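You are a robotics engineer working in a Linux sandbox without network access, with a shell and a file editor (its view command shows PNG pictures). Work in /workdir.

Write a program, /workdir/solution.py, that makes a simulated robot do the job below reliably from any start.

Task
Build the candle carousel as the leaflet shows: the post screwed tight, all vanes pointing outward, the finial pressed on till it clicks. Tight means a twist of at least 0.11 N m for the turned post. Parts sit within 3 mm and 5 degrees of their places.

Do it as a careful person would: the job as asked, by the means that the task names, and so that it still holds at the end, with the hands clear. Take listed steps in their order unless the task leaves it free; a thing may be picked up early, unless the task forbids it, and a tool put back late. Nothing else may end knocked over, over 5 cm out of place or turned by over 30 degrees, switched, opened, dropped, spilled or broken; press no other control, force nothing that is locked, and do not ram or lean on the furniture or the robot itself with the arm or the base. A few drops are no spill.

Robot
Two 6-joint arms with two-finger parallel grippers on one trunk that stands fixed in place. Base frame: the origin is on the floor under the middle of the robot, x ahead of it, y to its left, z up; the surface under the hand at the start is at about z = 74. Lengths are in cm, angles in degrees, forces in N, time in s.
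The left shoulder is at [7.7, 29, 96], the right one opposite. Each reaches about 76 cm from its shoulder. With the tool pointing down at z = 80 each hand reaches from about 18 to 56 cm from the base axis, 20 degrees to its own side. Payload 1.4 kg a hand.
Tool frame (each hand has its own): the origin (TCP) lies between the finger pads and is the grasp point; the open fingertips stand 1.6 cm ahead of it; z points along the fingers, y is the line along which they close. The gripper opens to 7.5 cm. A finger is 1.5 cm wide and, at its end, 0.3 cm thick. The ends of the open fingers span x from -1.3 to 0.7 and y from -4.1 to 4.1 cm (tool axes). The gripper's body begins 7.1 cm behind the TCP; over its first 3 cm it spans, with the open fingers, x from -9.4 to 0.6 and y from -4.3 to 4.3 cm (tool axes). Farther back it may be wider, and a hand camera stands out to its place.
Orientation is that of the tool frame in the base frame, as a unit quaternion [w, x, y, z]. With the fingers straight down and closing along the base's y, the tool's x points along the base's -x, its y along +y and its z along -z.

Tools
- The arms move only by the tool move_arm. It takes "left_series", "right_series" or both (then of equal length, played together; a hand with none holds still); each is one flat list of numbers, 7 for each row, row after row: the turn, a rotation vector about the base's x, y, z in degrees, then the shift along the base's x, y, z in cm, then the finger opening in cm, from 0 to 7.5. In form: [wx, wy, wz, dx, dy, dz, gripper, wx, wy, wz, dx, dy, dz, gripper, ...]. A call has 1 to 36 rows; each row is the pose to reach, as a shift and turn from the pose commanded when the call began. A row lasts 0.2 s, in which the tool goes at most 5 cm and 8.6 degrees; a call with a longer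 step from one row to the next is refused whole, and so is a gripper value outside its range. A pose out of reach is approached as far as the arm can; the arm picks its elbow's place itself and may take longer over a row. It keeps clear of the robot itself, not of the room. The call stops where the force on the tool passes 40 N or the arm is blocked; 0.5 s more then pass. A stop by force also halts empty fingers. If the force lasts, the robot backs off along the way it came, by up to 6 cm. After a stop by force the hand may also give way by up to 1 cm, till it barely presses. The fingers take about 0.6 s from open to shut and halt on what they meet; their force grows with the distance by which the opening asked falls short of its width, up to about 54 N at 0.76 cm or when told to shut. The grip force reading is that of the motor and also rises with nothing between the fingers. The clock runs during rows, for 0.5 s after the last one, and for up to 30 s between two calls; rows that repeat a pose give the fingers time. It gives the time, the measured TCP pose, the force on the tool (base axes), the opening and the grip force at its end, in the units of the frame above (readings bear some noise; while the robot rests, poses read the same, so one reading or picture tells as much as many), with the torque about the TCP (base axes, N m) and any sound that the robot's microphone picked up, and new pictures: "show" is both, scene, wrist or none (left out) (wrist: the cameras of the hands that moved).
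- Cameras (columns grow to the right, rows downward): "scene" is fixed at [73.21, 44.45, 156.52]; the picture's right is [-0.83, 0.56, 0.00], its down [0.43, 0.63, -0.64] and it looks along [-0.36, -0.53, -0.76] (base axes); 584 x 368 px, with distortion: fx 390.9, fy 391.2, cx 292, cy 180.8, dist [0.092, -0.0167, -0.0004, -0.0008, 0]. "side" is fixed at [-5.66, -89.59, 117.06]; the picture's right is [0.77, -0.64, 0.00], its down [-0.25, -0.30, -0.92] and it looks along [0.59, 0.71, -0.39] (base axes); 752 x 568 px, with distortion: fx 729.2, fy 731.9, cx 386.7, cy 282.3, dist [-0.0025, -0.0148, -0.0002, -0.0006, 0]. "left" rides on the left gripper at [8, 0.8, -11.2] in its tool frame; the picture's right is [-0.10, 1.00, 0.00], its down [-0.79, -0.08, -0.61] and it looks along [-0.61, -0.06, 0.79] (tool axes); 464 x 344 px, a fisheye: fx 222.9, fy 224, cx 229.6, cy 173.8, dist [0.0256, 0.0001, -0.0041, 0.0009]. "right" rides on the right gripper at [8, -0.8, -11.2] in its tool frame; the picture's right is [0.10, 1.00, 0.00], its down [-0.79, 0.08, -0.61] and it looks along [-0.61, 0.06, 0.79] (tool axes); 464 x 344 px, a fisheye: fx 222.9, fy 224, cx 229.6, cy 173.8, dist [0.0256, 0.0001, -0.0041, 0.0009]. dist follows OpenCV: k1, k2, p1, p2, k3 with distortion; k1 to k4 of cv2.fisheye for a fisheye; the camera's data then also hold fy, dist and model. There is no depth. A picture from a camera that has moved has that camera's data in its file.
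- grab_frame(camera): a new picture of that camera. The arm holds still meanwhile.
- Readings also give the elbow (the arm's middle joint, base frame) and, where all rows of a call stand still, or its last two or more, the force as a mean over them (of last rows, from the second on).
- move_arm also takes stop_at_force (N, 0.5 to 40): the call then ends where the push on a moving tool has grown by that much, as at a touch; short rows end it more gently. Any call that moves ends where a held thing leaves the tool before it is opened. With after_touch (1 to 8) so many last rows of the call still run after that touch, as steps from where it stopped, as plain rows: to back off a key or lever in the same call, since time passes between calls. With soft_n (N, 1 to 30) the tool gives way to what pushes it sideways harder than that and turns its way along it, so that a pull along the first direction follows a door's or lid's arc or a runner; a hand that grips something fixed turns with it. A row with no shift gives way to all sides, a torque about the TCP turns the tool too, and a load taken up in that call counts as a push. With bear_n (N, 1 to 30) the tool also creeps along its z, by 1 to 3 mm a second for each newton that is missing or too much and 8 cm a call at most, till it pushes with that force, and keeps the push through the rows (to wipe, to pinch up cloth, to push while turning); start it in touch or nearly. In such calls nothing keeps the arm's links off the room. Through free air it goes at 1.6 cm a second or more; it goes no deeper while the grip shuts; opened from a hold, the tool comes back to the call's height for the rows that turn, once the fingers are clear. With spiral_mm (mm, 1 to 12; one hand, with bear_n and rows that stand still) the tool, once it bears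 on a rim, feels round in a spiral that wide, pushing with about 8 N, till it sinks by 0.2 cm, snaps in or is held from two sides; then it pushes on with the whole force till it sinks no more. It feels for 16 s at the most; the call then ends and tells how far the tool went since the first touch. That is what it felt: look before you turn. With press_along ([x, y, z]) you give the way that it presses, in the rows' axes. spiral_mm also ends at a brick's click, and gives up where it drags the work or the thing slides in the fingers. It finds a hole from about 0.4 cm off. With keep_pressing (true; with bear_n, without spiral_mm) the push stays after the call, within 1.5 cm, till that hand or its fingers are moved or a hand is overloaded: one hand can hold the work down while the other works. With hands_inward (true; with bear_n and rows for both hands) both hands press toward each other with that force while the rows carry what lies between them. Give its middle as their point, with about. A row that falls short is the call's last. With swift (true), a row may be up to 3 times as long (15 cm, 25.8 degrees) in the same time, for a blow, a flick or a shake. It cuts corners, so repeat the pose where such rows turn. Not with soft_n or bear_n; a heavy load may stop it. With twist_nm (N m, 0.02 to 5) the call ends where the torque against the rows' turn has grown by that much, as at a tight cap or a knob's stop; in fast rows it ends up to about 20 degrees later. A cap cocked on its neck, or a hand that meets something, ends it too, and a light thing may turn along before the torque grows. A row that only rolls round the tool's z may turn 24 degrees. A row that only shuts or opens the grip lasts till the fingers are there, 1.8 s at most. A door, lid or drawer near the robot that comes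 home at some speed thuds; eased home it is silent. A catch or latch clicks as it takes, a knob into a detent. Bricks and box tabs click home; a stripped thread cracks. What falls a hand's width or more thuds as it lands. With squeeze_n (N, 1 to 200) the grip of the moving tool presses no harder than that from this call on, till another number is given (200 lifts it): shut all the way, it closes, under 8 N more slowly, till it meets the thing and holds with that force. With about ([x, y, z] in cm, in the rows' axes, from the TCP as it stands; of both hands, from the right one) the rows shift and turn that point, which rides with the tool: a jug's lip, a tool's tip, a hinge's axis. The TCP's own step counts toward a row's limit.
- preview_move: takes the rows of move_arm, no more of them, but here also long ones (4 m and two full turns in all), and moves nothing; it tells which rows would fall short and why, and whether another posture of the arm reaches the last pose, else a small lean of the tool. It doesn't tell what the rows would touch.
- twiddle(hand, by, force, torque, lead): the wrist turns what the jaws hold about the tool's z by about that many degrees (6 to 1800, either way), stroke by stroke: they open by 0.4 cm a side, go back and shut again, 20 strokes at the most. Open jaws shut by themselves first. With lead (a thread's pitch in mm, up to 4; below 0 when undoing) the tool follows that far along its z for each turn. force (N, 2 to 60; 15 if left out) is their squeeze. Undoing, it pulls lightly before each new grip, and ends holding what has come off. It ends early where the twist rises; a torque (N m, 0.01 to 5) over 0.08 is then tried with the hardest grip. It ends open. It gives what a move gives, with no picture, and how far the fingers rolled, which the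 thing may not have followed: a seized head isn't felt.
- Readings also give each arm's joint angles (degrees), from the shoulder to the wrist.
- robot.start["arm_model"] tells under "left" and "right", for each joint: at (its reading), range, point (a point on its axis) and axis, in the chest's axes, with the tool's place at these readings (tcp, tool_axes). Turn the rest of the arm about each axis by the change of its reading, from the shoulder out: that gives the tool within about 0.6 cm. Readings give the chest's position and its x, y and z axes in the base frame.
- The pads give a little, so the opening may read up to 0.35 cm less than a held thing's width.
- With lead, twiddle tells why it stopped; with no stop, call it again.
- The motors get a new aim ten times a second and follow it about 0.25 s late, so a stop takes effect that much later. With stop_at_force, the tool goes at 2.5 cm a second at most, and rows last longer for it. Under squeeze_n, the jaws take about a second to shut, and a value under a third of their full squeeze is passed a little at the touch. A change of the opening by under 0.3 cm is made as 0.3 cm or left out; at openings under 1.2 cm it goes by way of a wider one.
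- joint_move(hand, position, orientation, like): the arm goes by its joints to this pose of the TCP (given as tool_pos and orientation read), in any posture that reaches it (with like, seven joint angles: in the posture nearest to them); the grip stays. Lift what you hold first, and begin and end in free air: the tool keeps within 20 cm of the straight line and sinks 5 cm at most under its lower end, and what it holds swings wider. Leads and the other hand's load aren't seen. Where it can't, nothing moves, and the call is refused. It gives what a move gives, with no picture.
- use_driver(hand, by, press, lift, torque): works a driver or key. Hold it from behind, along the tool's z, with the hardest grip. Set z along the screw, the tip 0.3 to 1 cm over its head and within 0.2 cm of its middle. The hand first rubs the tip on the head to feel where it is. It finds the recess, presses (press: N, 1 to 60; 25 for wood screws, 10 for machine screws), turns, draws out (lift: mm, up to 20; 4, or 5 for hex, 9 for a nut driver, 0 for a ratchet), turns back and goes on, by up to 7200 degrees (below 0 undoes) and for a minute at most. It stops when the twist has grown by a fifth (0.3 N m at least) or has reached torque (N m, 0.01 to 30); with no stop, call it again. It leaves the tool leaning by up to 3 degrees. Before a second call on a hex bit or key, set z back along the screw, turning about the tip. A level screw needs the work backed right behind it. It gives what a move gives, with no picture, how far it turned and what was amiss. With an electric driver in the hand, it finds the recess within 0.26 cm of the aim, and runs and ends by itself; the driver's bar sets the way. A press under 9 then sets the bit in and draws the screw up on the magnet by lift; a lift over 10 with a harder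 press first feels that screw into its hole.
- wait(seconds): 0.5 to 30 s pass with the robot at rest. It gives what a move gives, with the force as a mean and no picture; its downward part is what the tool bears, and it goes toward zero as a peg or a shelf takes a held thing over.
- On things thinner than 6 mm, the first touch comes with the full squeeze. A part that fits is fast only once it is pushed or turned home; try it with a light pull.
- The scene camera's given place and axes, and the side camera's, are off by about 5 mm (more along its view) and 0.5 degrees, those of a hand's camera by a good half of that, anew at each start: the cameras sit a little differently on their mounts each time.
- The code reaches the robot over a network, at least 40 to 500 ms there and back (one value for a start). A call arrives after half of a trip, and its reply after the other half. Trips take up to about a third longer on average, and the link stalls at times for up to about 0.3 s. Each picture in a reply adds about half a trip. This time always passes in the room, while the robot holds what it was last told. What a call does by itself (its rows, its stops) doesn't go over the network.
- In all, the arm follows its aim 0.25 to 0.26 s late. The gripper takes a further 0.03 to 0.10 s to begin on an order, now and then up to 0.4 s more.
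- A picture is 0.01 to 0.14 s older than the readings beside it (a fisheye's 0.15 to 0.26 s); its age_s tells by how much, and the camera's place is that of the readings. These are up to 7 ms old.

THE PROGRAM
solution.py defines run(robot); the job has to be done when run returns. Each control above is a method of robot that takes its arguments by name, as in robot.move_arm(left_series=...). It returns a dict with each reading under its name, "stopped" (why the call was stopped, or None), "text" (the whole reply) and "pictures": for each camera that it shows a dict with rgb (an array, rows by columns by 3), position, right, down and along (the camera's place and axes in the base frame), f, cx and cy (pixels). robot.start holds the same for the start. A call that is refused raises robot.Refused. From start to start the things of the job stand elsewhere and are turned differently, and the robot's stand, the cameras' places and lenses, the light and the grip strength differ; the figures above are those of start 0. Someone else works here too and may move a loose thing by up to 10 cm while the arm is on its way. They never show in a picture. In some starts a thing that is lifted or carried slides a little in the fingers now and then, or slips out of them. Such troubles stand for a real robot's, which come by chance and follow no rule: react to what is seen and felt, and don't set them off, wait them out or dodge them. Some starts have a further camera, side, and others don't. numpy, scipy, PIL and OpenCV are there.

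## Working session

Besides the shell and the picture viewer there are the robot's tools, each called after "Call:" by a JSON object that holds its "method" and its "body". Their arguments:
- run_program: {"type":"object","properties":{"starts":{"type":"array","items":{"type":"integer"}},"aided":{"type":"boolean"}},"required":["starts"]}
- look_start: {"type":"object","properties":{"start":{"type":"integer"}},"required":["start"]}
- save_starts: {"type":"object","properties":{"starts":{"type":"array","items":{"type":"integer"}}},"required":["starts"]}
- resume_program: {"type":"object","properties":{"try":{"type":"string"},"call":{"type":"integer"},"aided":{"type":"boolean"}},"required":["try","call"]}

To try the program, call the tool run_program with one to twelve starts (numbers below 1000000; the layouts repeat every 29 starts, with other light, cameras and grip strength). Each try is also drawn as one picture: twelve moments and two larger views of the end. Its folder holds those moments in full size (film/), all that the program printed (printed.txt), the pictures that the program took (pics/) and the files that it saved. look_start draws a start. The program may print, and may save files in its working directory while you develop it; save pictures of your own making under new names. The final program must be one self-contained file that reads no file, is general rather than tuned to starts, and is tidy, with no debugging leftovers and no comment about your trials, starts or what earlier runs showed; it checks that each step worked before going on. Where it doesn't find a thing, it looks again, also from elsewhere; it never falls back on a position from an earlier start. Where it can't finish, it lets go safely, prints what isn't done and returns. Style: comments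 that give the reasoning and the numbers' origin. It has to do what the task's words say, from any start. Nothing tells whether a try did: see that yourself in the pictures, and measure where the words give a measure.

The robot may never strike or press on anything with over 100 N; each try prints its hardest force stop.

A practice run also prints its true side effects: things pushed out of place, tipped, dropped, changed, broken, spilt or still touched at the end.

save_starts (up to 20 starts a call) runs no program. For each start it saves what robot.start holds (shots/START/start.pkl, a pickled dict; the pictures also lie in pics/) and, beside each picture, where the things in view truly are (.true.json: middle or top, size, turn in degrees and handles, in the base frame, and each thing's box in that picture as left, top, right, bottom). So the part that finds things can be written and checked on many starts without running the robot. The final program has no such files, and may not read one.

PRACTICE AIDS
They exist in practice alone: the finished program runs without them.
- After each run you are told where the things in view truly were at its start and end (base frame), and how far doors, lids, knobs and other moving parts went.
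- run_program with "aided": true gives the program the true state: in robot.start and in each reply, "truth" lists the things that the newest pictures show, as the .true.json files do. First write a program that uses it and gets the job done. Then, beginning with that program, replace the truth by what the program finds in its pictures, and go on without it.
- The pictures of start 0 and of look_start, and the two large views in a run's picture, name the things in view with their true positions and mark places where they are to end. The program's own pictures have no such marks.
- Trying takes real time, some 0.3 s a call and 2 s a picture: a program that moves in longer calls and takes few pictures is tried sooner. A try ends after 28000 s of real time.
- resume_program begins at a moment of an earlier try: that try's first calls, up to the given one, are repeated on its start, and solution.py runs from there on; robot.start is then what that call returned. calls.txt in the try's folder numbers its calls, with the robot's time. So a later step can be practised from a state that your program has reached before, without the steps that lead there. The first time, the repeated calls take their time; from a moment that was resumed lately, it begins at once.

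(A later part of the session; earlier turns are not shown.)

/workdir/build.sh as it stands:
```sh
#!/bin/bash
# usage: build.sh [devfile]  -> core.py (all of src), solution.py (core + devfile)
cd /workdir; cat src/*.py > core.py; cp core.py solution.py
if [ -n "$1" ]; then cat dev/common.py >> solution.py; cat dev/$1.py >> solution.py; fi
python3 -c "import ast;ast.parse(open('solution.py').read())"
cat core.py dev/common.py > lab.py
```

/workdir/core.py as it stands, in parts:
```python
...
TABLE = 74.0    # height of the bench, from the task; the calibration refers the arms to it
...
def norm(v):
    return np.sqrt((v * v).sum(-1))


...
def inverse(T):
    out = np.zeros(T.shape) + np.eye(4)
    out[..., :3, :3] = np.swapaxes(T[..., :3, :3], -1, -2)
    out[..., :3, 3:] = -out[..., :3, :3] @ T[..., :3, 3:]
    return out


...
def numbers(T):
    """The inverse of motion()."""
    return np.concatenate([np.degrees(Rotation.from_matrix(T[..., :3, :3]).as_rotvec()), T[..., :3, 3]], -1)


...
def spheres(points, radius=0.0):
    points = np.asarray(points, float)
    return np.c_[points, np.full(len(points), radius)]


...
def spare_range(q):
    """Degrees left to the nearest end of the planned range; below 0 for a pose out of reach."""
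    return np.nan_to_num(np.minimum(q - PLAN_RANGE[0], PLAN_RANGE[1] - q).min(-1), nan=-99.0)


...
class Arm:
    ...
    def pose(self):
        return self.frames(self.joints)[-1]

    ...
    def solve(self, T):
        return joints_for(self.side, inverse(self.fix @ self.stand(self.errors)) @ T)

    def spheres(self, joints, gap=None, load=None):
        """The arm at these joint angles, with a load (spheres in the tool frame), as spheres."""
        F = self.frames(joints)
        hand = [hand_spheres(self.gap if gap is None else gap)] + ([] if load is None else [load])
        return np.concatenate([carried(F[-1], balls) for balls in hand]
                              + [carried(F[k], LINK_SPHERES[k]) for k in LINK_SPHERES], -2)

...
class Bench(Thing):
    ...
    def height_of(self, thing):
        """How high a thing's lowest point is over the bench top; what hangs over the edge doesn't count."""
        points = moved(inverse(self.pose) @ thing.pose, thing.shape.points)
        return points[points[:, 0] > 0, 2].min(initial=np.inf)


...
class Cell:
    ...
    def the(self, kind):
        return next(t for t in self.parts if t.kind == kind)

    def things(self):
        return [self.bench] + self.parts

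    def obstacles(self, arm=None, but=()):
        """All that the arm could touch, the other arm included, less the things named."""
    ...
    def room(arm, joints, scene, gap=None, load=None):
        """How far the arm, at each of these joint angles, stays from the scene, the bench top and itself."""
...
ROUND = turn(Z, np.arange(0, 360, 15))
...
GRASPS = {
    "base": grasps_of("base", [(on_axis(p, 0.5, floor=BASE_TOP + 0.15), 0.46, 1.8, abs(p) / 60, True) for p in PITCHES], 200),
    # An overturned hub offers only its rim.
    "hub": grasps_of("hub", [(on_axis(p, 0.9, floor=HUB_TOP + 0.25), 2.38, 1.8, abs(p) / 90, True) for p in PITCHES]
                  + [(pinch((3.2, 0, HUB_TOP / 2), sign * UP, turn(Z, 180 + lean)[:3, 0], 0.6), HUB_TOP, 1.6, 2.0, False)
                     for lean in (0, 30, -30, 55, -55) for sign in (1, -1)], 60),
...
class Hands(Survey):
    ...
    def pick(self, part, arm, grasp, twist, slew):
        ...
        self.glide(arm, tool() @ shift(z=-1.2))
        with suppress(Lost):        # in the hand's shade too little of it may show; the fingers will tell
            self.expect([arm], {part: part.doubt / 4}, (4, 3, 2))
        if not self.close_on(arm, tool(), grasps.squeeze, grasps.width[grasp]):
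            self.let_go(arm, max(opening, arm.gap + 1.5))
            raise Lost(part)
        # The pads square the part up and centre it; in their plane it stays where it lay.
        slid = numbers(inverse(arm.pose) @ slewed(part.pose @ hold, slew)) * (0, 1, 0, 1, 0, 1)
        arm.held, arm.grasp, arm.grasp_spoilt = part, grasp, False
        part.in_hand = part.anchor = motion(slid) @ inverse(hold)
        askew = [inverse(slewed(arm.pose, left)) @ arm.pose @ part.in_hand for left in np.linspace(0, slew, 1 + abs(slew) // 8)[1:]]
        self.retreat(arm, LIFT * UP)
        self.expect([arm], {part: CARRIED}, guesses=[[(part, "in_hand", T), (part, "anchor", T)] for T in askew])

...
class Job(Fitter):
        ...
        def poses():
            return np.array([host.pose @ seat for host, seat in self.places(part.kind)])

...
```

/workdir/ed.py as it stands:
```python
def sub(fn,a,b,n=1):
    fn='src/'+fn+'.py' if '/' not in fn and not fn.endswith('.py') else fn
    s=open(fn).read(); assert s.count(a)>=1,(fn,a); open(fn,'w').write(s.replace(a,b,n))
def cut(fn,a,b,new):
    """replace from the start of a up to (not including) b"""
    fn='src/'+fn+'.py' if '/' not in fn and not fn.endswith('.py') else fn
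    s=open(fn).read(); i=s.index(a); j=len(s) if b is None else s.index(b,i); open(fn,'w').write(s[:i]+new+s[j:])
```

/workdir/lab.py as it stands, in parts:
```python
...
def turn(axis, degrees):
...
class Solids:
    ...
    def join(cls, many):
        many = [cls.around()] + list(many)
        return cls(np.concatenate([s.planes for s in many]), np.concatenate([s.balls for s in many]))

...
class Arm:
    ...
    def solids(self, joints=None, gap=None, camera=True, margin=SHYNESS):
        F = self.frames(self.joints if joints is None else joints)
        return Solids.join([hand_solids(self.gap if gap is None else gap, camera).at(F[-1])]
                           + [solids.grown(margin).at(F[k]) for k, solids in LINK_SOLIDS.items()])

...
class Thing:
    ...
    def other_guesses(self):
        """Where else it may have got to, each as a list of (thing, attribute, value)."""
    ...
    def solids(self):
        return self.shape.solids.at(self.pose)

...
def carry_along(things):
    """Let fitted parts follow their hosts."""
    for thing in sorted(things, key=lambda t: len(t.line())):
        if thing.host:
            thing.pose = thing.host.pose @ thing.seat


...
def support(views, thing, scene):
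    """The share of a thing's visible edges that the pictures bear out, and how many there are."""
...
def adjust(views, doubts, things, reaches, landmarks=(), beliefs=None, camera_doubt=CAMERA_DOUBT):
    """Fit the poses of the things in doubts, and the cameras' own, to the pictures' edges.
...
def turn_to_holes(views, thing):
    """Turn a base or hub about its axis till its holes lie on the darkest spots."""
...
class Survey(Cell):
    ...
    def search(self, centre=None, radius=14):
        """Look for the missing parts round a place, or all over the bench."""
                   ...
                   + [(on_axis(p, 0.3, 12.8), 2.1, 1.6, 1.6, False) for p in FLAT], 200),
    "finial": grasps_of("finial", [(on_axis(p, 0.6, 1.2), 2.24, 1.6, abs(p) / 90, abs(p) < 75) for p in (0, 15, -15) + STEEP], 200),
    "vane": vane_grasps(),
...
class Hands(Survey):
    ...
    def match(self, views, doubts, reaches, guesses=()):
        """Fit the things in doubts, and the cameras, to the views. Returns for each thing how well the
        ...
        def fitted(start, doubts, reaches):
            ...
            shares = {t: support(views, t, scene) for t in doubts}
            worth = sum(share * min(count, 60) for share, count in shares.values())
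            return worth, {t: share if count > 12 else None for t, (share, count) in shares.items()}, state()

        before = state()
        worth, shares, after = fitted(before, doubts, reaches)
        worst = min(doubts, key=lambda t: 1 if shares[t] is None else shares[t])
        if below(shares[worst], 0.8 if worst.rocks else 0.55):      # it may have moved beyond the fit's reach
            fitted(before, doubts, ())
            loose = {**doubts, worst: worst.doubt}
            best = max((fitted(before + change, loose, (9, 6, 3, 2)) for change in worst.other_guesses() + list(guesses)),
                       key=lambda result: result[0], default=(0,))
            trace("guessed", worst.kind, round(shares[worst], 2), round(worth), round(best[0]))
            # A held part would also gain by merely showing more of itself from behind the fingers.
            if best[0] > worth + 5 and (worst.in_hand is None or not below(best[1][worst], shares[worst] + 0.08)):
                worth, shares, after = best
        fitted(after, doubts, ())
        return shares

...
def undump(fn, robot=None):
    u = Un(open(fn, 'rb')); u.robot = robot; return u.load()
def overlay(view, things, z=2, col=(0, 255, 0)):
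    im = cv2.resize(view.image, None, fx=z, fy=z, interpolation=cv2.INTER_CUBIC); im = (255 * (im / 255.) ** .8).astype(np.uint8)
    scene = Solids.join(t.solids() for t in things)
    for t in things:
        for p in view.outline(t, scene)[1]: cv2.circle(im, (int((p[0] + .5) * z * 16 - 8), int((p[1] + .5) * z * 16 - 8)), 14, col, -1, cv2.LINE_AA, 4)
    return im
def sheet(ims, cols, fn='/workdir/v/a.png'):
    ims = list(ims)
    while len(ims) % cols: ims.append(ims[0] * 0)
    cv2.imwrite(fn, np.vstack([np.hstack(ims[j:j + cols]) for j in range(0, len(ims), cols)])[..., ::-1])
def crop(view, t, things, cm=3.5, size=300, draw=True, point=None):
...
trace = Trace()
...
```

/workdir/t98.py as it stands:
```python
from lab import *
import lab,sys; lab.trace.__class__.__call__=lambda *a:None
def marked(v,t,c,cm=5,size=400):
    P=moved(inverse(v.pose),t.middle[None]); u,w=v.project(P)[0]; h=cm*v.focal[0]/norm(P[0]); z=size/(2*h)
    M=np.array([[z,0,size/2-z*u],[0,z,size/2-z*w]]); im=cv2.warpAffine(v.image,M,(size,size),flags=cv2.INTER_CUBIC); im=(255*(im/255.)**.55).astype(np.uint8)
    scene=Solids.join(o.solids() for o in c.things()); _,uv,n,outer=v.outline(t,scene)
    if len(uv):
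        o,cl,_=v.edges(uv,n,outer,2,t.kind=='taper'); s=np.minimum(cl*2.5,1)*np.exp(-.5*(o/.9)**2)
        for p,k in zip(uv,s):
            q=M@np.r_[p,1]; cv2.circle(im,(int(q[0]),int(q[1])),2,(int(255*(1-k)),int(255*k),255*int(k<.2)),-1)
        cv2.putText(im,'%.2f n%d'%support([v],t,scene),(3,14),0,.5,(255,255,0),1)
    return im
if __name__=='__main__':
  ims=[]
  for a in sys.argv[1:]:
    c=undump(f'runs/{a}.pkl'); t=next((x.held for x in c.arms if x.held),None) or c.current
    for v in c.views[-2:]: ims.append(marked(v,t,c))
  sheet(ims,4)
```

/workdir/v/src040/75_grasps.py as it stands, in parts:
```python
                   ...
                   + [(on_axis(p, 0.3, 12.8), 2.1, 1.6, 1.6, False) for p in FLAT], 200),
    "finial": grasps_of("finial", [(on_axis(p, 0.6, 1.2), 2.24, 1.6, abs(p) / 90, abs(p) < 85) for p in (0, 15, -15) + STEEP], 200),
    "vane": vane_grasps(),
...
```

```bash
cd /workdir && cat > /tmp/e.py <<'EOF'
import sys; sys.path.insert(0,'/workdir')
from ed import *
sub('80_hands','''        arm.held, arm.grasp, arm.grasp_spoilt = part, grasp, False
''','''        arm.held, arm.grasp, arm.grasp_spoilt = part, grasp, False
        if part.kind not in ("base", "hub"):    # it has no holes round it, so its turn may be counted from the grasp
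            hold = grasps.poses[grasp]
''')
EOF
python3 /tmp/e.py; ./build.sh full; grep -v "STEP" runs/041_start94/trace.txt | awk '/FAILURE/{n++} n<6' | tail -62 | cut -c1-150 | grep -v closed
```

```text
[986 1928s] guessed vane 0.52 331 331
[986 1928s] look hub 0.79 [ 0.01 -0.05 -0.02] post 0.76 [ 0.03 -0.04  0.01] base 0.95 [ 0.02 -0.01  0.  ] vane 0.87 [-0.04  0.02  0.01] vane 0.92 [-0.
[986 1928s] left [-2.19  0.46 -0.3   0.01  0.04  0.09]
[986 1930s] pick vane right 106 0 [ 48.  -31.6  75.2] 7
[988 1936s] look vane 0.89 [-0.01 -0.04  0.06]
[990 1938s] look vane 0.92 [-0.02  0.02 -0.01]
[998 1948s] look vane 0.93 [-0.18 -0.12  0.02]
[998 1948s] put vane [ 53.2 -30.9  74.7] 83 0
[1000 1952s] look vane 0.89 [0.17 0.1  0.23]
[1002 1956s] down [ 0.28 -0.02  0.09 -0.07 -0.14  0.19]
[1006 1960s] look vane 0.91 [-0.04 -0.02  0.01]
[1006 1960s] spin right -4 4 4
[1010 1969s] look hub 0.72 [ 0.01  0.07 -0.02] post 0.75 [ 0.02  0.12 -0.02] base 0.94 [-0.01  0.04  0.  ] vane 0.92 [ 0.06  0.04 -0.01] vane 0.91 [-0
[1019 1989s] look hub 0.78 [-0.01 -0.02  0.06] post 0.81 [-0.03 -0.06  0.03] base 0.95 [ 0.03 -0.02  0.  ] vane 0.91 [ 0.14 -0.14  0.05] vane 0.89 [-0
[1019 1989s] pick vane right 104 0 [ 49.5 -30.2  75.2] 24
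[1021 1992s] look vane 0.92 [-0.03  0.01  0.08]
[1023 1994s] look vane 0.91 [0.02 0.01 0.02]
[1028 1999s] look vane 0.91 [0.07 0.3  0.06]
[1031 2013s] watch [12.69  5.36 11.3 ]
[1033 2015s] look vane 0.71 [-0.04  0.32 -0.09] hub 0.79 [-0.08  0.15 -0.01] post 0.84 [-0.09  0.06 -0.02] base 0.76 [-0.09  0.03  0.  ] vane 0.84 [-0
[1033 2015s] off [-0.09  0.18  2.34] [ 0.15 -0.15 -0.06] grip [ 0.1  -0.19  0.58  0.13 -0.    0.28]
[1038 2020s] look vane 0.72 [-0.01  0.01  0.06] hub 0.76 [ 0.   -0.01 -0.  ] post 0.84 [ 0.01 -0.02 -0.  ] base 0.76 [ 0.01 -0.02  0.  ] vane 0.8 [-0.
[1038 2020s] off [-0.01  0.03  1.89] [ 0.18 -0.21 -0.13] grip [-0.   -0.02 -0.04 -0.   -0.   -0.  ]
[1041 2025s] look vane 0.8 [ 0.04 -0.03 -0.03] hub 0.76 [-0.01 -0.02  0.  ] post 0.83 [-0.   -0.   -0.03] base 0.75 [ 0.01 -0.01  0.  ] vane 0.75 [ 0.
[1041 2025s] off [ 0.01 -0.01  0.87] [ 0.16 -0.3   0.2 ] grip [ 0.05  0.02  0.    0.   -0.    0.  ]
[1041 2025s] dip vane False True
[1043 2034s] sink 3 [0.31 0.33 0.22 0.13 0.09 0.05] [-8.4, 0.8, 1.9] 
[1048 2044s] look hub 0.78 [-0.02  0.02 -0.03] post 0.85 [-0.03  0.02 -0.04] base 0.74 [0.01 0.01 0.  ] vane 0.79 [-0.05  0.04 -0.1 ] vane 0.78 [0.13 
[1048 2044s] left [-1.13  0.7  -0.45  0.03  0.1   0.11]
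[1048 2046s] pick finial right 23 0 [ 62.2 -44.3  75.1] 29
[1050 2051s] look finial 0.88 [-0.16  0.26 -0.02]
[1052 2053s] look finial 0.8 [ 0.08 -0.06 -0.03]
[1060 2061s] look finial 0.77 [ 0.06 -0.07  0.04]
[1060 2061s] put finial [ 46.1 -41.   75.5] 102 0
[1063 2070s] look finial 0.74 [0.16 0.07 0.21]
[1065 2074s] down [-0.   -0.07  0.19 -0.    0.03  0.02]
[1069 2078s] look finial 0.89 [-0.09 -0.01  0.02]
[1069 2078s] pick finial right 12 0 [ 46.4 -39.1  75.1] 33
[1071 2084s] guessed finial 0.74 30 33
[1071 2084s] look finial 0.74 [-0.05  0.04 -0.04]
[1073 2086s] look finial 0.84 [ 0.01 -0.03  0.03]
[1080 2093s] look finial 0.76 [-0.08  0.09  0.02]
[1082 2108s] watch [-9.78  8.54  2.91]
[1084 2110s] look finial 0.81 [-0.01  0.02 -0.09] hub 0.69 [ 0.04 -0.1   0.09] post 0.79 [ 0.03 -0.08  0.07] base None [-0.03 -0.01  0.  ] vane 0.81 [
[1084 2110s] off [0.05 0.11 1.83] [ 1.29 -0.56  0.74] grip [-2.16 -0.72  0.12 -0.02  0.   -0.06]
[1089 2117s] guessed vane 0.47 306 304
[1089 2117s] look finial 0.75 [ 0.05 -0.02  0.02] hub 0.7 [ 0.01  0.   -0.05] post 0.74 [ 0.01  0.16 -0.04] base None [-0.02  0.08  0.  ] vane 0.81 [ 
[1089 2117s] off [-0.04 -0.01  1.19] [-1.08  0.27  0.37] grip [ 0.01 -0.   -0.03 -0.   -0.   -0.  ]
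[1092 2123s] look finial 0.7 [-0.06  0.03  0.  ] hub 0.7 [-0.01  0.03  0.02] post 0.62 [ 0.   -0.01  0.02] base None [ 0.   -0.04 -0.  ] vane 0.83 [-0
[1092 2123s] off [0.08 0.04 0.44] [-0.63 -0.2   0.24] grip [ 0.02 -0.01 -0.01 -0.   -0.   -0.  ]
[1092 2123s] dip finial False True
[1094 2132s] sink 3 [-0.08 -0.04 -0.03  0.01 -0.08  0.13] [-2.7, 1.9, 8.7] 
[1095 2135s] sink 9 [ 0.03  0.08  0.04 -0.02  0.01 -0.11] [1.4, -3.8, 15.5] heard: snap
[1100 2145s] look hub 0.79 [ 0.07 -0.02 -0.13] post 0.65 [ 0.01 -0.13  0.12] base None [-0.01 -0.04  0.  ] vane 0.81 [ 0.1  -0.1  -0.16] vane 0.67 [ 0
[1100 2145s] left [-0.23  0.35 -0.01 -0.02 -0.01  0.1 ]
[1113 2166s] inspect [('base', (0.83)), ('taper', (0.84)), ('taper', (0.93)), ('taper', (0.9)), ('taper', (0.93)), ('socket', (0.81)), ('socket', (0.7
[1115 2170s] END None cpu 203
```

```bash
cd /workdir && awk '/pick finial/{p=1} p' runs/041_start102/trace.txt | grep -v "STEP" | head -34 | cut -c1-130; echo; awk '/pick finial/{p=1} p' runs/041_start109/trace.txt | grep -v "STEP" | head -20 | cut -c1-130; echo; grep -B4 -A3 "no place to watch" runs/041_start108/trace.txt | cut -c1-140
```

```text
[725 1492s] pick finial right 14 0 [ 50.2 -17.5  75.1] 19
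[727 1495s] look finial 0.93 [0.05 0.06 0.04]
[729 1497s] look finial 0.83 [-0.    0.01  0.  ]
[734 1502s] closed 2.2 [ 0.38  0.21 -0.07  0.05  0.06  0.02]
[736 1505s] look finial 0.8 [-0.04  0.   -0.04]
[736 1505s] put finial [ 55.7 -47.6  75.5] 102 0
[738 1508s] look finial 0.75 [ 0.11 -0.06  0.06]
[740 1511s] down [-0.35  0.11  0.09  0.23 -0.07  0.02]
[744 1516s] guessed finial 0.74 34 37
[744 1516s] look finial 0.74 [ 0.39 -0.61  0.05]
[744 1516s] pick vane right 77 0 [ 44.6 -47.   75.8] 31
[746 1520s] look vane 0.93 [ 0.01 -0.01 -0.1 ]
[748 1522s] look vane 0.92 [ 0.01 -0.03 -0.01]
[751 1525s] closed 1.24 [ 0.23  0.03  0.19 -0.01 -0.07  0.09]
[753 1527s] look vane 0.87 [-0.02  0.04 -0.03]
[756 1543s] watch [-8.27 11.94  7.72]
[758 1544s] look vane 0.82 [-0.03  0.05 -0.06] hub 0.83 [ 0.04 -0.07 -0.07] post 0.93 [ 0.05 -0.11 -0.1 ] base 0.92 [-0.01 -0.18  
[758 1544s] off [ 0.04 -0.2   2.81] [-0.41  0.86  0.73] grip [-0.88 -0.78  0.5  -0.11  0.    0.09]
[764 1552s] look vane 0.79 [ 0.11 -0.01  0.02] hub 0.83 [ 0.02 -0.    0.01] post 0.88 [-0.03 -0.01 -0.01] base 0.9 [0.   0.01 0.  
[764 1552s] off [-0.06  0.05  1.93] [-0.33  0.54 -0.8 ] grip [-0.04 -0.13 -0.01 -0.    0.    0.  ]
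[769 1558s] look vane 0.82 [ 0.   -0.01  0.07] hub 0.83 [0.01 0.   0.01] post 0.9 [ 0.02  0.01 -0.01] base 0.91 [0.02 0.01 0.  ]
[769 1558s] off [ 0.03 -0.03  1.87] [-0.63  0.4  -0.61] grip [-0.07 -0.01 -0.03 -0.    0.   -0.  ]
[772 1562s] look vane 0.73 [-0.03  0.02 -0.05] hub 0.8 [ 0.03  0.01 -0.02] post 0.89 [ 0.01 -0.02 -0.02] base 0.87 [-0.   -0.01  0
[772 1562s] off [ 0.08 -0.02  0.66] [-0.23 -0.74 -0.11] grip [-0.06  0.18 -0.07  0.   -0.   -0.  ]
[772 1562s] dip vane False True
[774 1568s] sink 3 [-0.02 -0.07  0.09  0.08 -0.1  -0.03] [-2.2, -1.1, 7.2] 
[779 1576s] look hub 0.84 [ 0.08 -0.    0.  ] post 0.89 [-0.01 -0.01  0.  ] base 0.83 [ 0.01 -0.01  0.  ] vane 0.82 [-0.03  0.    
[779 1576s] left [-1.43 -0.39 -0.01  0.08 -0.02  0.07]
[779 1577s] pick vane right 69 0 [ 52.7 -62.8  75.6] 53
[781 1582s] look vane 0.68 [ 0.04  0.02 -0.1 ]
[783 1584s] guessed vane 0.44 26 33
[783 1584s] look vane 0.56 [ 0.35 -0.32 -0.31]
[787 1590s] closed 0.12 [-0.06 -0.23  0.72 -0.09  0.06  0.07]
[789 1593s] look vane 0.62 [-0.16 -0.09  0.19]

[946 2067s] pick finial right 14 -15 [ 47.  -68.7  75.1] 63
[949 2075s] look finial 0.93 [ 0.04 -0.08 -0.16]
[951 2077s] guessed finial 0.79 34 38
[951 2077s] look finial 0.79 [ 0.02 -0.07  0.07]
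[957 2084s] closed 2.2 [-0.34 -0.9  -0.74  0.03  0.03 -0.16]
[959 2088s] guessed finial 0.4 17 37
[959 2088s] look finial 0.83 [ 0.29  0.29 -0.06]
[959 2088s] FAILURE Failed("the finial can't be brought to its place as it is held") best_of < landing < put_down < fetch < fit < 
[968 2113s] inspect [('base', (0.9)), ('hub', (0.71)), ('taper', (0.93)), ('taper', (0.73)), ('taper', (0.89)), ('socket', (0.74))
[968 2114s] put finial [ 45.6 -28.7  75.5] 102 0
[970 2120s] look finial 0.79 [0.07 0.1  0.25]
[972 2124s] down [ 0.07 -0.08 -0.37  0.14 -0.01 -0.02]
[976 2129s] look finial 0.86 [-0.11 -0.07 -0.02]
[976 2129s] pick finial right 12 0 [ 45.6 -30.7  75.1] 31
[978 2131s] look finial 0.9 [-0.05  0.   -0.03]
[980 2133s] look finial 0.85 [ 0.03 -0.   -0.  ]
[983 2137s] closed 2.18 [0.04 0.05 0.08 0.06 0.11 0.02]
[985 2139s] look finial 0.78 [-0.04  0.06  0.04]
[987 2152s] watch [-12.17   4.05   4.54]
[989 2154s] look finial 0.73 [-0.1   0.02 -0.09] hub 0.74 [-0.05  0.02  0.12] post None [ 0.05 -0.03  0.04] base 0.95 [-0.03  0.02

[378 855s] look socket 0.75 [-0.01  0.02 -0.  ]
[380 856s] look socket 0.63 [ 0. -0. -0.]
[383 859s] closed 1.85 [-0.06 -0.11  0.28  0.02  0.01  0.08]
[385 862s] look socket 0.66 [ 0.05 -0.11  0.03]
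[388 880s] FAILURE Failed('the left camera found no place to watch from') watch < enter < fit < step < work
[398 905s] inspect [('base', (0.81)), ('post', (0.74)), ('socket', (0.65)), ('socket', (0.71)), ('socket', (0.69))]
[398 905s] STEP 398 cpu 82 fitted 4
[400 917s] FAILURE Failed('the left camera found no place to watch from') watch < enter < fit < step < work
[409 940s] inspect [('base', (0.83)), ('post', (0.76)), ('socket', (0.63)), ('socket', (0.64)), ('socket', (0.68))]
[409 940s] STEP 409 cpu 86 fitted 4
[409 941s] put socket [ 44.2 -41.2  74. ] 0 0
```

```bash
cd /workdir && grep -B5 "FAILURE" runs/041_start94/trace.txt | grep -v STEP | cut -c1-125; echo; grep -B3 "FAILURE.*finial" runs/041_start102/trace.txt | grep -v STEP | cut -c1-110; grep -h "FAILURE" runs/041_start102/trace.txt | cut -c1-110 | head -3
```

```text
[119 401s] look post 0.52 [ 0.02  0.03 -0.02]
[122 404s] closed 2.38 [ 0.2   0.15  0.25  0.07 -0.1   0.05]
[124 407s] guessed post 0.06 4 43
[124 407s] look post 0.72 [ 0.36 -0.18 -1.56]
[124 407s] put post [56.8 12.7 76.1] 95 0
[124 407s] FAILURE Failed("the left arm can't reach that far") reach < put_down < fetch < fit < step < work
--
[149 445s] down [ 0.1  -0.16 -0.45 -0.06 -0.16  0.14]
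[153 449s] look post 0.72 [-0.01 -0.07  0.05]
[153 454s] pick post right 19 0 [56.9 -1.8 75.6] 35
[156 463s] guessed post 0.17 10 16
[156 463s] look post 0.26 [-0.17  0.45 -0.43]
[156 463s] FAILURE Lost('the post is not where it was') expect < pick < fetch < fit < step < work
[172 489s] found 1 [('post', ([57. , -1.7, 75.4]), 95)] missing [] []
[172 496s] pick post right 18 0 [57.  -1.7 75.5] 35
[175 505s] guessed post 0.18 11 15
[175 505s] look post 0.18 [ 0.36 -0.34  0.32]
[175 505s] FAILURE Lost('the post is not where it was') expect < pick < fetch < fit < step < work
[192 530s] found 1 [('post', ([56.9, -1.8, 75.4]), 95)] missing [] []
[192 536s] pick post right 19 0 [56.9 -1.8 75.5] 35
[195 543s] guessed post 0.15 9 15
[195 543s] look post 0.25 [-0.24  0.51 -0.53]
[195 543s] FAILURE Lost('the post is not where it was') expect < pick < fetch < fit < step < work
[212 567s] found 1 [('post', ([57. , -1.8, 75.4]), 95)] missing [] []
[212 572s] pick post right 19 0 [57.  -1.8 75.5] 35
[214 578s] guessed post 0.2 12 15
[214 578s] look post 0.2 [0.77 0.05 0.16]
[214 578s] FAILURE Lost('the post is not where it was') expect < pick < fetch < fit < step < work

[1550 2927s] look finial 0.77 [-0.32 -0.05  0.19]
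[1552 2930s] guessed finial 0.61 28 35
[1552 2930s] look finial 0.75 [ 0.3   0.4  -0.13]
[1552 2930s] FAILURE Failed('the finial lies otherwise than it seemed') tool < pick < fetch < fit < step < wor
--
[1586 2991s] pick finial right 12 0 [ 42.5 -61.9  75.1] 35
[1589 2997s] look finial 0.83 [0.12 0.11 0.18]
[1591 2999s] look finial 0.81 [ 0.01 -0.02 -0.  ]
[1591 2999s] FAILURE Failed('the finial lies otherwise than it seemed') tool < pick < fetch < fit < step < wor
--
[1641 3085s] look finial 0.88 [-0.35 -0.26  0.07]
[1641 3085s] pick finial right 12 0 [ 39.3 -61.7  75.1] 34
[1644 3091s] look finial 0.88 [0.08 0.01 0.22]
[1644 3091s] FAILURE Failed('the finial lies otherwise than it seemed') tool < pick < fetch < fit < step < wor
--
[1695 3169s] look finial 0.93 [-0.25 -0.22  0.03]
[1695 3169s] pick finial right 12 0 [ 39.4 -63.1  75.1] 33
[1698 3175s] look finial 0.91 [ 0.04 -0.03  0.27]
[1698 3175s] FAILURE Failed('the finial lies otherwise than it seemed') tool < pick < fetch < fit < step < wor
[1075 2087s] FAILURE Failed('the vane did not find its hole') enter < fit < step < work
[1194 2280s] FAILURE Lost('the vane is not where it was') expect < measure < enter < fit < step < work
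[1372 2583s] FAILURE Failed('the vane did not find its hole') enter < fit < step < work
```

```bash
cd /workdir && export OMP_NUM_THREADS=1; cat > t104.py <<'EOF'
from t98 import *
ims=[]
for f in (156,175,195,214):
    c=undump(f'runs/041_start94/f{f}.pkl'); v=c.views[-1]; ims.append(overlay(v,[c.the('post')],1))
sheet(ims,4)
for f in (1552,1591,1644,1698):
    c=undump(f'runs/041_start102/f{f}.pkl'); p=c.the('finial'); arm=c.arms[1]; G=GRASPS['finial']
    T=p.pose@ROUND@G.poses[12]; k=np.argmin(norm(numbers(inverse(arm.pose)@T)[:,:3])); T=T[k]; j=arm.solve(T[None]); 
    print(f,'tilt',round(p.tilt),'low',round(c.bench.height_of(p),2),'twist',k,numbers(inverse(arm.pose)@T),'spare',spare_range(j),'room',c.room(arm,j,c.obstacles(but=[p]),G.opening[12]), 'hand low',(lambda b:(b[...,2]-b[...,3]).min()-TABLE)(arm.spheres(j,G.opening[12])))
EOF
python3 t104.py;  awk '/^\[15[0-9][0-9]|^\[16|^\[17/' runs/041_start102/trace.txt | grep "pick\|put" | cut -c1-90
```

```text
1552 tilt 113 low -0.21 twist 12 [  -1.55 -132.17    4.09    0.59   -0.11    3.01] spare [-99.] room [nan] hand low nan
1591 tilt 113 low -0.01 twist 0 [ 0.11  0.38  0.48 -0.04 -0.11  1.32] spare [18.71] room [-0.38] hand low -0.38409584985964784
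1644 tilt 112 low -0.01 twist 0 [-1.17  8.47  2.   -0.33  0.06  3.7 ] spare [19.02] room [-0.38] hand low -0.3818800350016147
1698 tilt 113 low -0.01 twist 0 [-1.03  9.62  0.56 -0.27 -0.08  3.67] spare [18.19] room [-0.43] hand low -0.43174490889991546
[1548 2922s] pick finial right 9 0 [ 54.7 -49.7  75.1] 43
[1552 2930s] FAILURE Failed('the finial lies otherwise than it seemed') tool < pick < fetc
[1567 2962s] pick finial right 11 0 [ 54.9 -49.3  75. ] 43
[1578 2979s] put finial [ 44.4 -60.4  75.5] 102 0
[1586 2991s] pick finial right 12 0 [ 42.5 -61.9  75.1] 35
[1591 2999s] FAILURE Failed('the finial lies otherwise than it seemed') tool < pick < fetc
[1606 3030s] pick finial right 18 0 [ 42.7 -61.7  75. ] 13
[1615 3046s] put finial [ 42.7 -60.1  75.5] 102 0
[1623 3059s] pick finial right 13 0 [ 40.9 -61.6  75.2] 36
[1633 3074s] put finial [ 41.4 -60.5  75.5] 102 0
[1641 3085s] pick finial right 12 0 [ 39.3 -61.7  75.1] 34
[1644 3091s] FAILURE Failed('the finial lies otherwise than it seemed') tool < pick < fetc
[1656 3115s] pick finial right 16 0 [ 39.4 -61.6  75. ] 22
[1667 3130s] put finial [ 44.2 -60.1  75.5] 102 0
[1675 3143s] pick finial right 15 0 [ 42.5 -61.5  75.1] 24
[1687 3158s] put finial [ 41.4 -61.9  75.5] 102 0
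[1695 3169s] pick finial right 12 0 [ 39.4 -63.1  75.1] 33
[1698 3175s] FAILURE Failed('the finial lies otherwise than it seemed') tool < pick < fetc
[1710 3200s] pick finial right 11 0 [ 39.6 -63.   75. ] 43
[1719 3214s] put finial [ 41.3 -61.8  75.5] 102 0
[1727 3224s] pick finial right 12 0 [ 39.2 -63.2  75.1] 36
```

View /workdir/v/a.png

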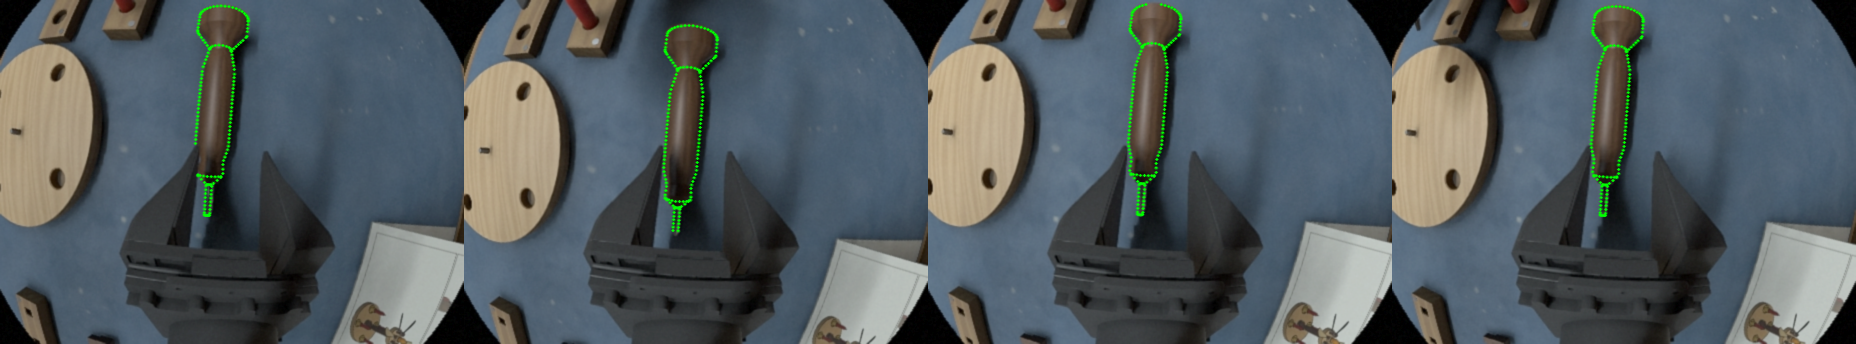

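```bash
cd /workdir && export OMP_NUM_THREADS=1; cat > t104.py <<'EOF'
from t98 import *
ims=[]
for f in (156,195):
    c=undump(f'runs/041_start94/f{f}.pkl'); v=c.views[-1]; p=c.the('post'); print(v.slip,p.tilt,v.read,v.arm.read,v.arm.joints,v.arm.aim)
    ims.append(marked(v,p,c,11,500))
ims.append(crop(v,p,c.things(),11,500,False))
sheet(ims,3)
EOF
python3 t104.py; awk '/^\[2[1-5][0-9] /' runs/041_start94/trace.txt | grep -v STEP | head -14 | cut -c1-100
```

```text
[-0.09 -0.02  0.48  1.01  0.42  0.06] 95.20473858756621 [12.24 80.57 29.7  67.02 55.02 97.14] [12.24 80.57 29.7  67.02 55.02 97.14] [12.1  81.41 29.67 63.67 54.68 98.32] [12.7  81.46 30.25 65.6  54.26 98.27]
[-0.02 -0.11  0.4   1.    0.4   0.04] 94.77821099951478 [11.93 80.8  29.3  68.37 55.47 97.48] [11.93 80.8  29.3  68.37 55.47 97.48] [12.13 81.64 29.27 64.78 55.13 98.66] [11.61 81.67 29.86 68.45 54.83 98.66]
[212 567s] found 1 [('post', ([57. , -1.8, 75.4]), 95)] missing [] []
[212 572s] pick post right 19 0 [57.  -1.8 75.5] 35
[214 578s] guessed post 0.2 12 15
[214 578s] look post 0.2 [0.77 0.05 0.16]
[214 578s] FAILURE Lost('the post is not where it was') expect < pick < fetch < fit < step < work
[226 596s] inspect [('base', (0.88))]
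[226 596s] seated? post 0.11 [ 1.54  0.43  5.53 -0.13  0.63  0.32]
[242 617s] found 1 [('post', ([56.9, -1.8, 75.5]), 94)] missing [] []
[242 624s] pick post right 11 0 [56.9 -1.8 75.5] 44
[245 632s] guessed post 0.52 31 15
[245 632s] look post 0.52 [-0.21 -0.08  0.  ]
[247 633s] look post 0.64 [ 0.1   0.05 -0.02]
[253 638s] closed 2.4 [-0.15  0.25 -0.11  0.07  0.05  0.04]
[255 644s] guessed post 0.49 29 31
```

View /workdir/v/a.png

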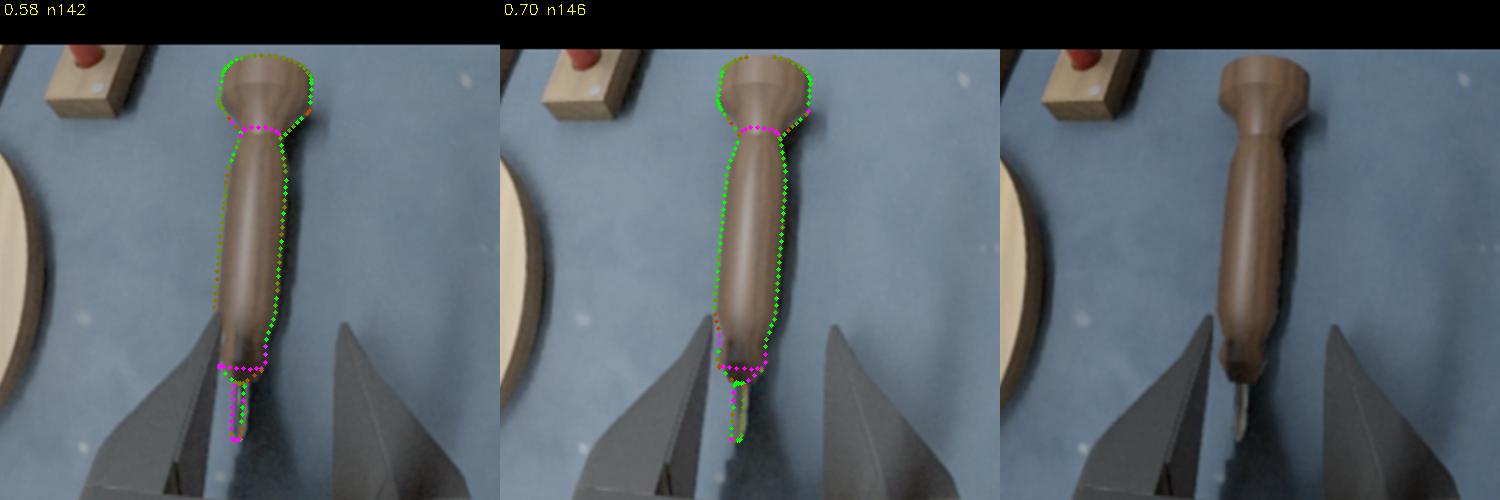

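```bash
cd /workdir && cat > /tmp/e.py <<'EOF'
import sys; sys.path.insert(0,'/workdir')
from ed import *
sub('80_hands','''            fitted(before, doubts, ())
            loose = {**doubts, worst: worst.doubt}
            best = max((fitted(before + change, loose, (9, 6, 3, 2)) for change in worst.other_guesses() + list(guesses)),
                       key=lambda result: result[0], default=(0,))
''','''            cameras = [(v, "slip", v.slip) for v in views]      # or it went astray while these were still off
            fitted(before, doubts, ())
            loose = {**doubts, worst: worst.doubt}
            best = max((fitted(before + change, loose, (9, 6, 3, 2)) for change in [cameras, *worst.other_guesses(), *guesses]),
                       key=lambda result: result[0])
''')
sub('75_grasps','abs(p) / 90, abs(p) < 75) for p in (0, 15, -15)','abs(p) / 90, abs(p) < 85) for p in (0, 15, -15)')
EOF
python3 /tmp/e.py; ./build.sh full; export OMP_NUM_THREADS=1; cat > t104.py <<'EOF'
from lab import *
for f in (156,175,195,214):
    c=undump(f'runs/041_start94/f{f}.pkl'); v=c.views[-1]; p=c.the('post'); v.slip=np.zeros(6); p0=p.pose
    print(c.match([v],{p:p.doubt/2},(7,5,3,2)).values(),numbers(inverse(p0)@p.pose),v.slip)
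EOF
python3 t104.py; for s in 102 105 110; do echo $s; grep -B42 -m1 "did not find its hole" runs/041_start$s/trace.txt | grep "off \|dip\|sink\|watch\|pick" | cut -c1-120 | tail -12; done
```

```text
guessed post 0.17 10 46
dict_values([np.float64(0.7598408066465291)]) [-0.21  0.49 -0.25 -0.04  0.05 -0.06] [-0.04 -0.01  0.58  1.02  0.48  0.05]
guessed post 0.18 11 42
dict_values([np.float64(0.6957054366409531)]) [ 0.26 -0.77 -1.18 -0.1   0.02 -0.  ] [-0.02 -0.11  0.54  1.13  0.49  0.04]
guessed post 0.15 9 45
dict_values([np.float64(0.7444370043434981)]) [-0.19  0.89 -2.6  -0.21 -0.01  0.04] [ 0.01 -0.11  0.47  1.    0.44  0.03]
guessed post 0.2 12 44
dict_values([np.float64(0.7397768304067309)]) [-0.16  0.73  0.56 -0.18  0.01  0.01] [-0.04 -0.14  0.48  1.    0.48  0.02]
102
[1040 2034s] dip vane False False
[1043 2039s] off [ 0.01 -0.04  2.48] [-0.29  2.42 -0.66] grip [ 0.1   0.03 -0.   -0.   -0.   -0.01]
[1046 2042s] off [0.12 0.05 1.81] [-0.07 -0.11 -0.12] grip [-0.01 -0.07 -0.02 -0.   -0.   -0.  ]
[1049 2048s] off [-0.03  0.05  1.29] [ 0.12 -2.43 -0.44] grip [ 0.01 -0.05 -0.02 -0.    0.   -0.  ]
[1049 2048s] dip vane False False
[1052 2054s] off [-0.   -0.13  2.43] [0.02 2.33 0.01] grip [-0.05  0.15 -0.06 -0.   -0.    0.  ]
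[1058 2060s] off [0.24 0.02 1.84] [-0.17  0.47 -1.86] grip [ 0.01 -0.09 -0.01 -0.   -0.   -0.  ]
[1061 2064s] off [-0.09  0.01  1.8 ] [-0.02 -0.05 -0.37] grip [ 0.05 -0.12 -0.02 -0.   -0.   -0.  ]
[1066 2070s] off [0.24 0.07 1.9 ] [ 0.09 -0.26 -1.41] grip [ 0.07 -0.11 -0.03 -0.   -0.   -0.  ]
[1071 2076s] off [0.01 0.19 1.92] [ 0.43 -0.13 -0.55] grip [ 0.05 -0.11 -0.03 -0.   -0.   -0.  ]
[1074 2083s] off [-0.05  0.07  1.31] [ 0.36 -2.41 -0.61] grip [ 0.05 -0.1  -0.04 -0.   -0.   -0.  ]
[1074 2083s] dip vane False False
105
[694 1376s] dip vane False False
[697 1379s] off [-0.11  0.02  2.46] [-0.    2.43 -0.58] grip [0.09 0.04 0.02 0.04 0.   0.  ]
[703 1384s] off [-0.13  0.04  1.6 ] [0.03 0.44 1.38] grip [ 0.07  0.05  0.01  0.   -0.    0.  ]
[708 1389s] off [-0.02  0.08  1.52] [ 0.14  0.57 -0.99] grip [ 0.06  0.01  0.02  0.   -0.    0.  ]
[713 1394s] off [-0.01 -0.03  1.67] [-0.47  0.8   0.73] grip [ 0.12  0.05  0.01  0.   -0.    0.  ]
[716 1397s] off [0.06 0.05 1.52] [ 0.13 -3.11  0.68] grip [ 0.09  0.05  0.03  0.   -0.    0.  ]
[716 1397s] dip vane False False
[719 1401s] off [-0.03  0.01  2.53] [-0.03  2.63 -0.55] grip [ 0.13  0.06  0.01 -0.01  0.    0.  ]
[725 1406s] off [ 0.06 -0.04  1.74] [-0.15  0.1  -0.89] grip [ 0.08  0.04  0.02  0.   -0.    0.  ]
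[728 1409s] off [ 0.05 -0.01  1.74] [ 0.03  0.09 -1.22] grip [ 0.07  0.02  0.01  0.   -0.    0.  ]
[731 1413s] off [-0.    0.02  1.52] [ 0.1  -2.97  0.1 ] grip [ 0.08  0.03  0.02  0.   -0.    0.  ]
[731 1413s] dip vane False False
110
[1065 1901s] off [-0.12  0.14  1.46] [ 1.18 -2.27 -0.22] grip [-0.13  0.05  0.05  0.    0.    0.  ]
[1065 1901s] dip vane False False
[1068 1908s] off [-0.14  0.05  2.79] [-0.49  2.98  0.19] grip [ 0.05  0.37  0.18 -0.01 -0.   -0.02]
[1074 1916s] off [0.14 0.11 1.87] [ 0.17 -0.45 -0.23] grip [-0.04 -0.    0.06  0.   -0.    0.  ]
[1079 1922s] off [-0.    0.    1.78] [-0.13  0.43 -1.29] grip [-0.04 -0.05 -0.02  0.   -0.    0.  ]
[1082 1929s] off [-0.05  0.06  1.41] [ 1.16 -2.55 -1.46] grip [-0.16 -0.05  0.06  0.   -0.    0.  ]
[1082 1929s] dip vane False False
[1085 1934s] off [-0.04 -0.09  2.41] [-0.68  2.15 -1.77] grip [ 0.02 -0.35 -0.01  0.01  0.    0.01]
[1091 1944s] off [0.03 0.18 2.05] [ 1.13  0.15 -0.59] grip [-0.09 -0.03 -0.01 -0.    0.    0.  ]
[1096 1952s] off [-0.05 -0.03  1.66] [ 0.41  0.28 -0.51] grip [-0.13  0.09  0.01  0.    0.   -0.  ]
[1099 1960s] off [-0.01  0.02  1.34] [ 0.94 -2.37 -0.95] grip [-0.11 -0.03  0.06  0.    0.    0.  ]
[1099 1960s] dip vane False False
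```

```bash
cd /workdir && cat sh.py; python3 - <<'EOF'
import cv2,numpy as np
rows=[]
for r,ns in (('102',(1071,1074)),('105',(728,731)),('110',(1096,1099))):
    rows.append(np.hstack([cv2.imread(f'runs/041_start{r}/shots/{n}.jpg') for n in ns]))
cv2.imwrite('v/a.png',cv2.resize(np.vstack(rows),None,fx=1.35,fy=1.35,interpolation=cv2.INTER_CUBIC))
EOF
```

```text
import cv2,sys,os,numpy as np
ims=[]
for a in sys.argv[1:]:
    run,lo,hi,*st=a.split(':'); d=f'runs/{run}/shots'; ns=[n for n in sorted(int(f[:-4]) for f in os.listdir(d)) if int(lo)<=n<=int(hi)][::int(st[0]) if st else 1]
    for n in ns:
        im=cv2.imread(f'{d}/{n}.jpg'); o=np.zeros((260,520,3),np.uint8); o[:,:im.shape[1]]=im[:,:520]; cv2.putText(o,f'{run[9:]}:{n}',(2,14),0,.5,(0,255,255),1); ims.append(o)
while len(ims)%3: ims.append(ims[0]*0)
cv2.imwrite('v/a.png',np.vstack([np.hstack(ims[i:i+3]) for i in range(0,len(ims),3)]))
```

View /workdir/v/a.png

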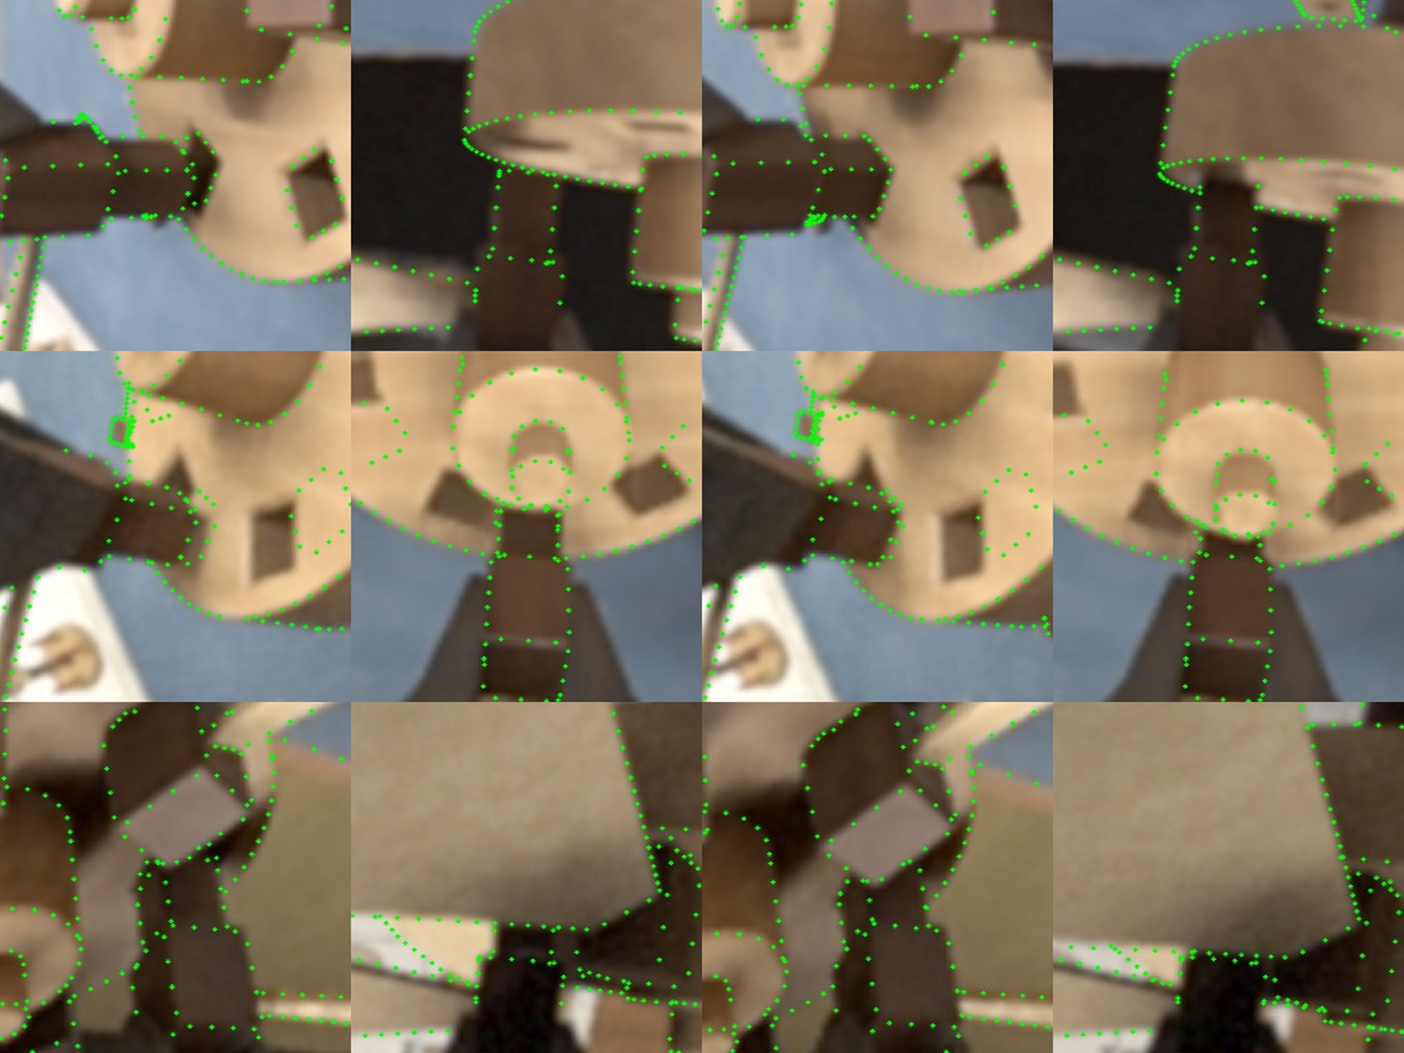

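```bash
cd /workdir && export OMP_NUM_THREADS=1; python3 - <<'EOF'
import glob,re,collections
H=collections.defaultdict(collections.Counter)
for f in glob.glob('runs/04[01]_*/trace.txt')+glob.glob('runs/039_*/trace.txt'):
    n=0;k=None
    for l in open(f):
        m=re.search(r'\] dip (\w+) (\w+) (\w+)',l)
        if m:
            k=m[1]; n+=1
        elif k and ('] left ' in l or 'FAILURE' in l):
            H[k][str(n)+('' if '] left ' in l else 'x')]+=1; n=0;k=None
for k in H: print(k,sorted(H[k].items()))
EOF
cat > t104.py <<'EOF'
from lab import *
import lab; lab.trace.__class__.__call__=lambda *a:None
import glob
for fn in ['runs/041_start105/f'+re.search(r'\[(\d+) .*did not find',open('runs/041_start105/trace.txt').read())[1]+'.pkl' for re in [__import__('re')]]:
    c=undump(fn); h=c.the('hub'); s0=h.seat; vs=c.views
    for spin in (0,10,20,30,40,50):
        h.seat=s0@turn(Z,spin); h.anchor=None; carry_along(c.parts); adjust(vs,{h:h.doubt},c.things(),(9,6,3,2),[c.the('base'),c.the('post')])
        print(spin,round(numbers(inverse(s0)@h.seat)[2]),support(vs,h,Solids.join(t.solids() for t in c.things())))
    h.seat=s0; carry_along(c.parts); p=Thing('hub',h.pose); turn_to_holes(vs,p); print(numbers(inverse(h.pose)@p.pose))
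EOF
python3 t104.py; awk '/pick hub/{p=1} p' runs/041_start105/trace.txt | grep "pick\|left \[\|spin\|put" | head -8 | cut -c1-100
```

```text
post [('1', 29), ('2', 7)]
socket [('1', 144)]
taper [('1', 108), ('1x', 2), ('2', 29), ('3', 4), ('4', 1), ('6', 1)]
hub [('1', 35)]
vane [('1', 174), ('2', 22), ('3', 5), ('3x', 1), ('4', 2), ('6', 2), ('6x', 1), ('7', 2), ('7x', 6)]
finial [('1', 26), ('1x', 1), ('2', 3), ('2x', 1), ('3', 1)]
0 0 (np.float64(0.768038697251897), np.float64(303.6))
10 12 (np.float64(0.7539202430724757), np.float64(309.8))
20 20 (np.float64(0.76378754477828), np.float64(311.20000000000005))
30 30 (np.float64(0.7783134747310567), np.float64(305.0))
40 40 (np.float64(0.8462138126488089), np.float64(305.8))
50 49 (np.float64(0.7887943876869848), np.float64(303.2))
[-0.  0. 42.  0.  0.  0.]
[46 300s] pick hub right 0 0 [ 35.  -20.7  76.4] 1
[55 317s] put hub [ 51.6 -32.5  74. ] 0 0
[63 330s] pick socket right 0 0 [38.2 -6.1 75.7] 1
[72 340s] put socket [ 36.6 -26.6  74. ] 0 0
[80 352s] pick base right 0 0 [ 56.6 -16.9  75.5] 0
[89 361s] put base [ 41.  -11.1  74. ] 0 0
[97 377s] pick post left 35 0 [52.7 32.5 75.5] 5
[108 389s] put post [59.9 22.2 76.1] 95 0
```

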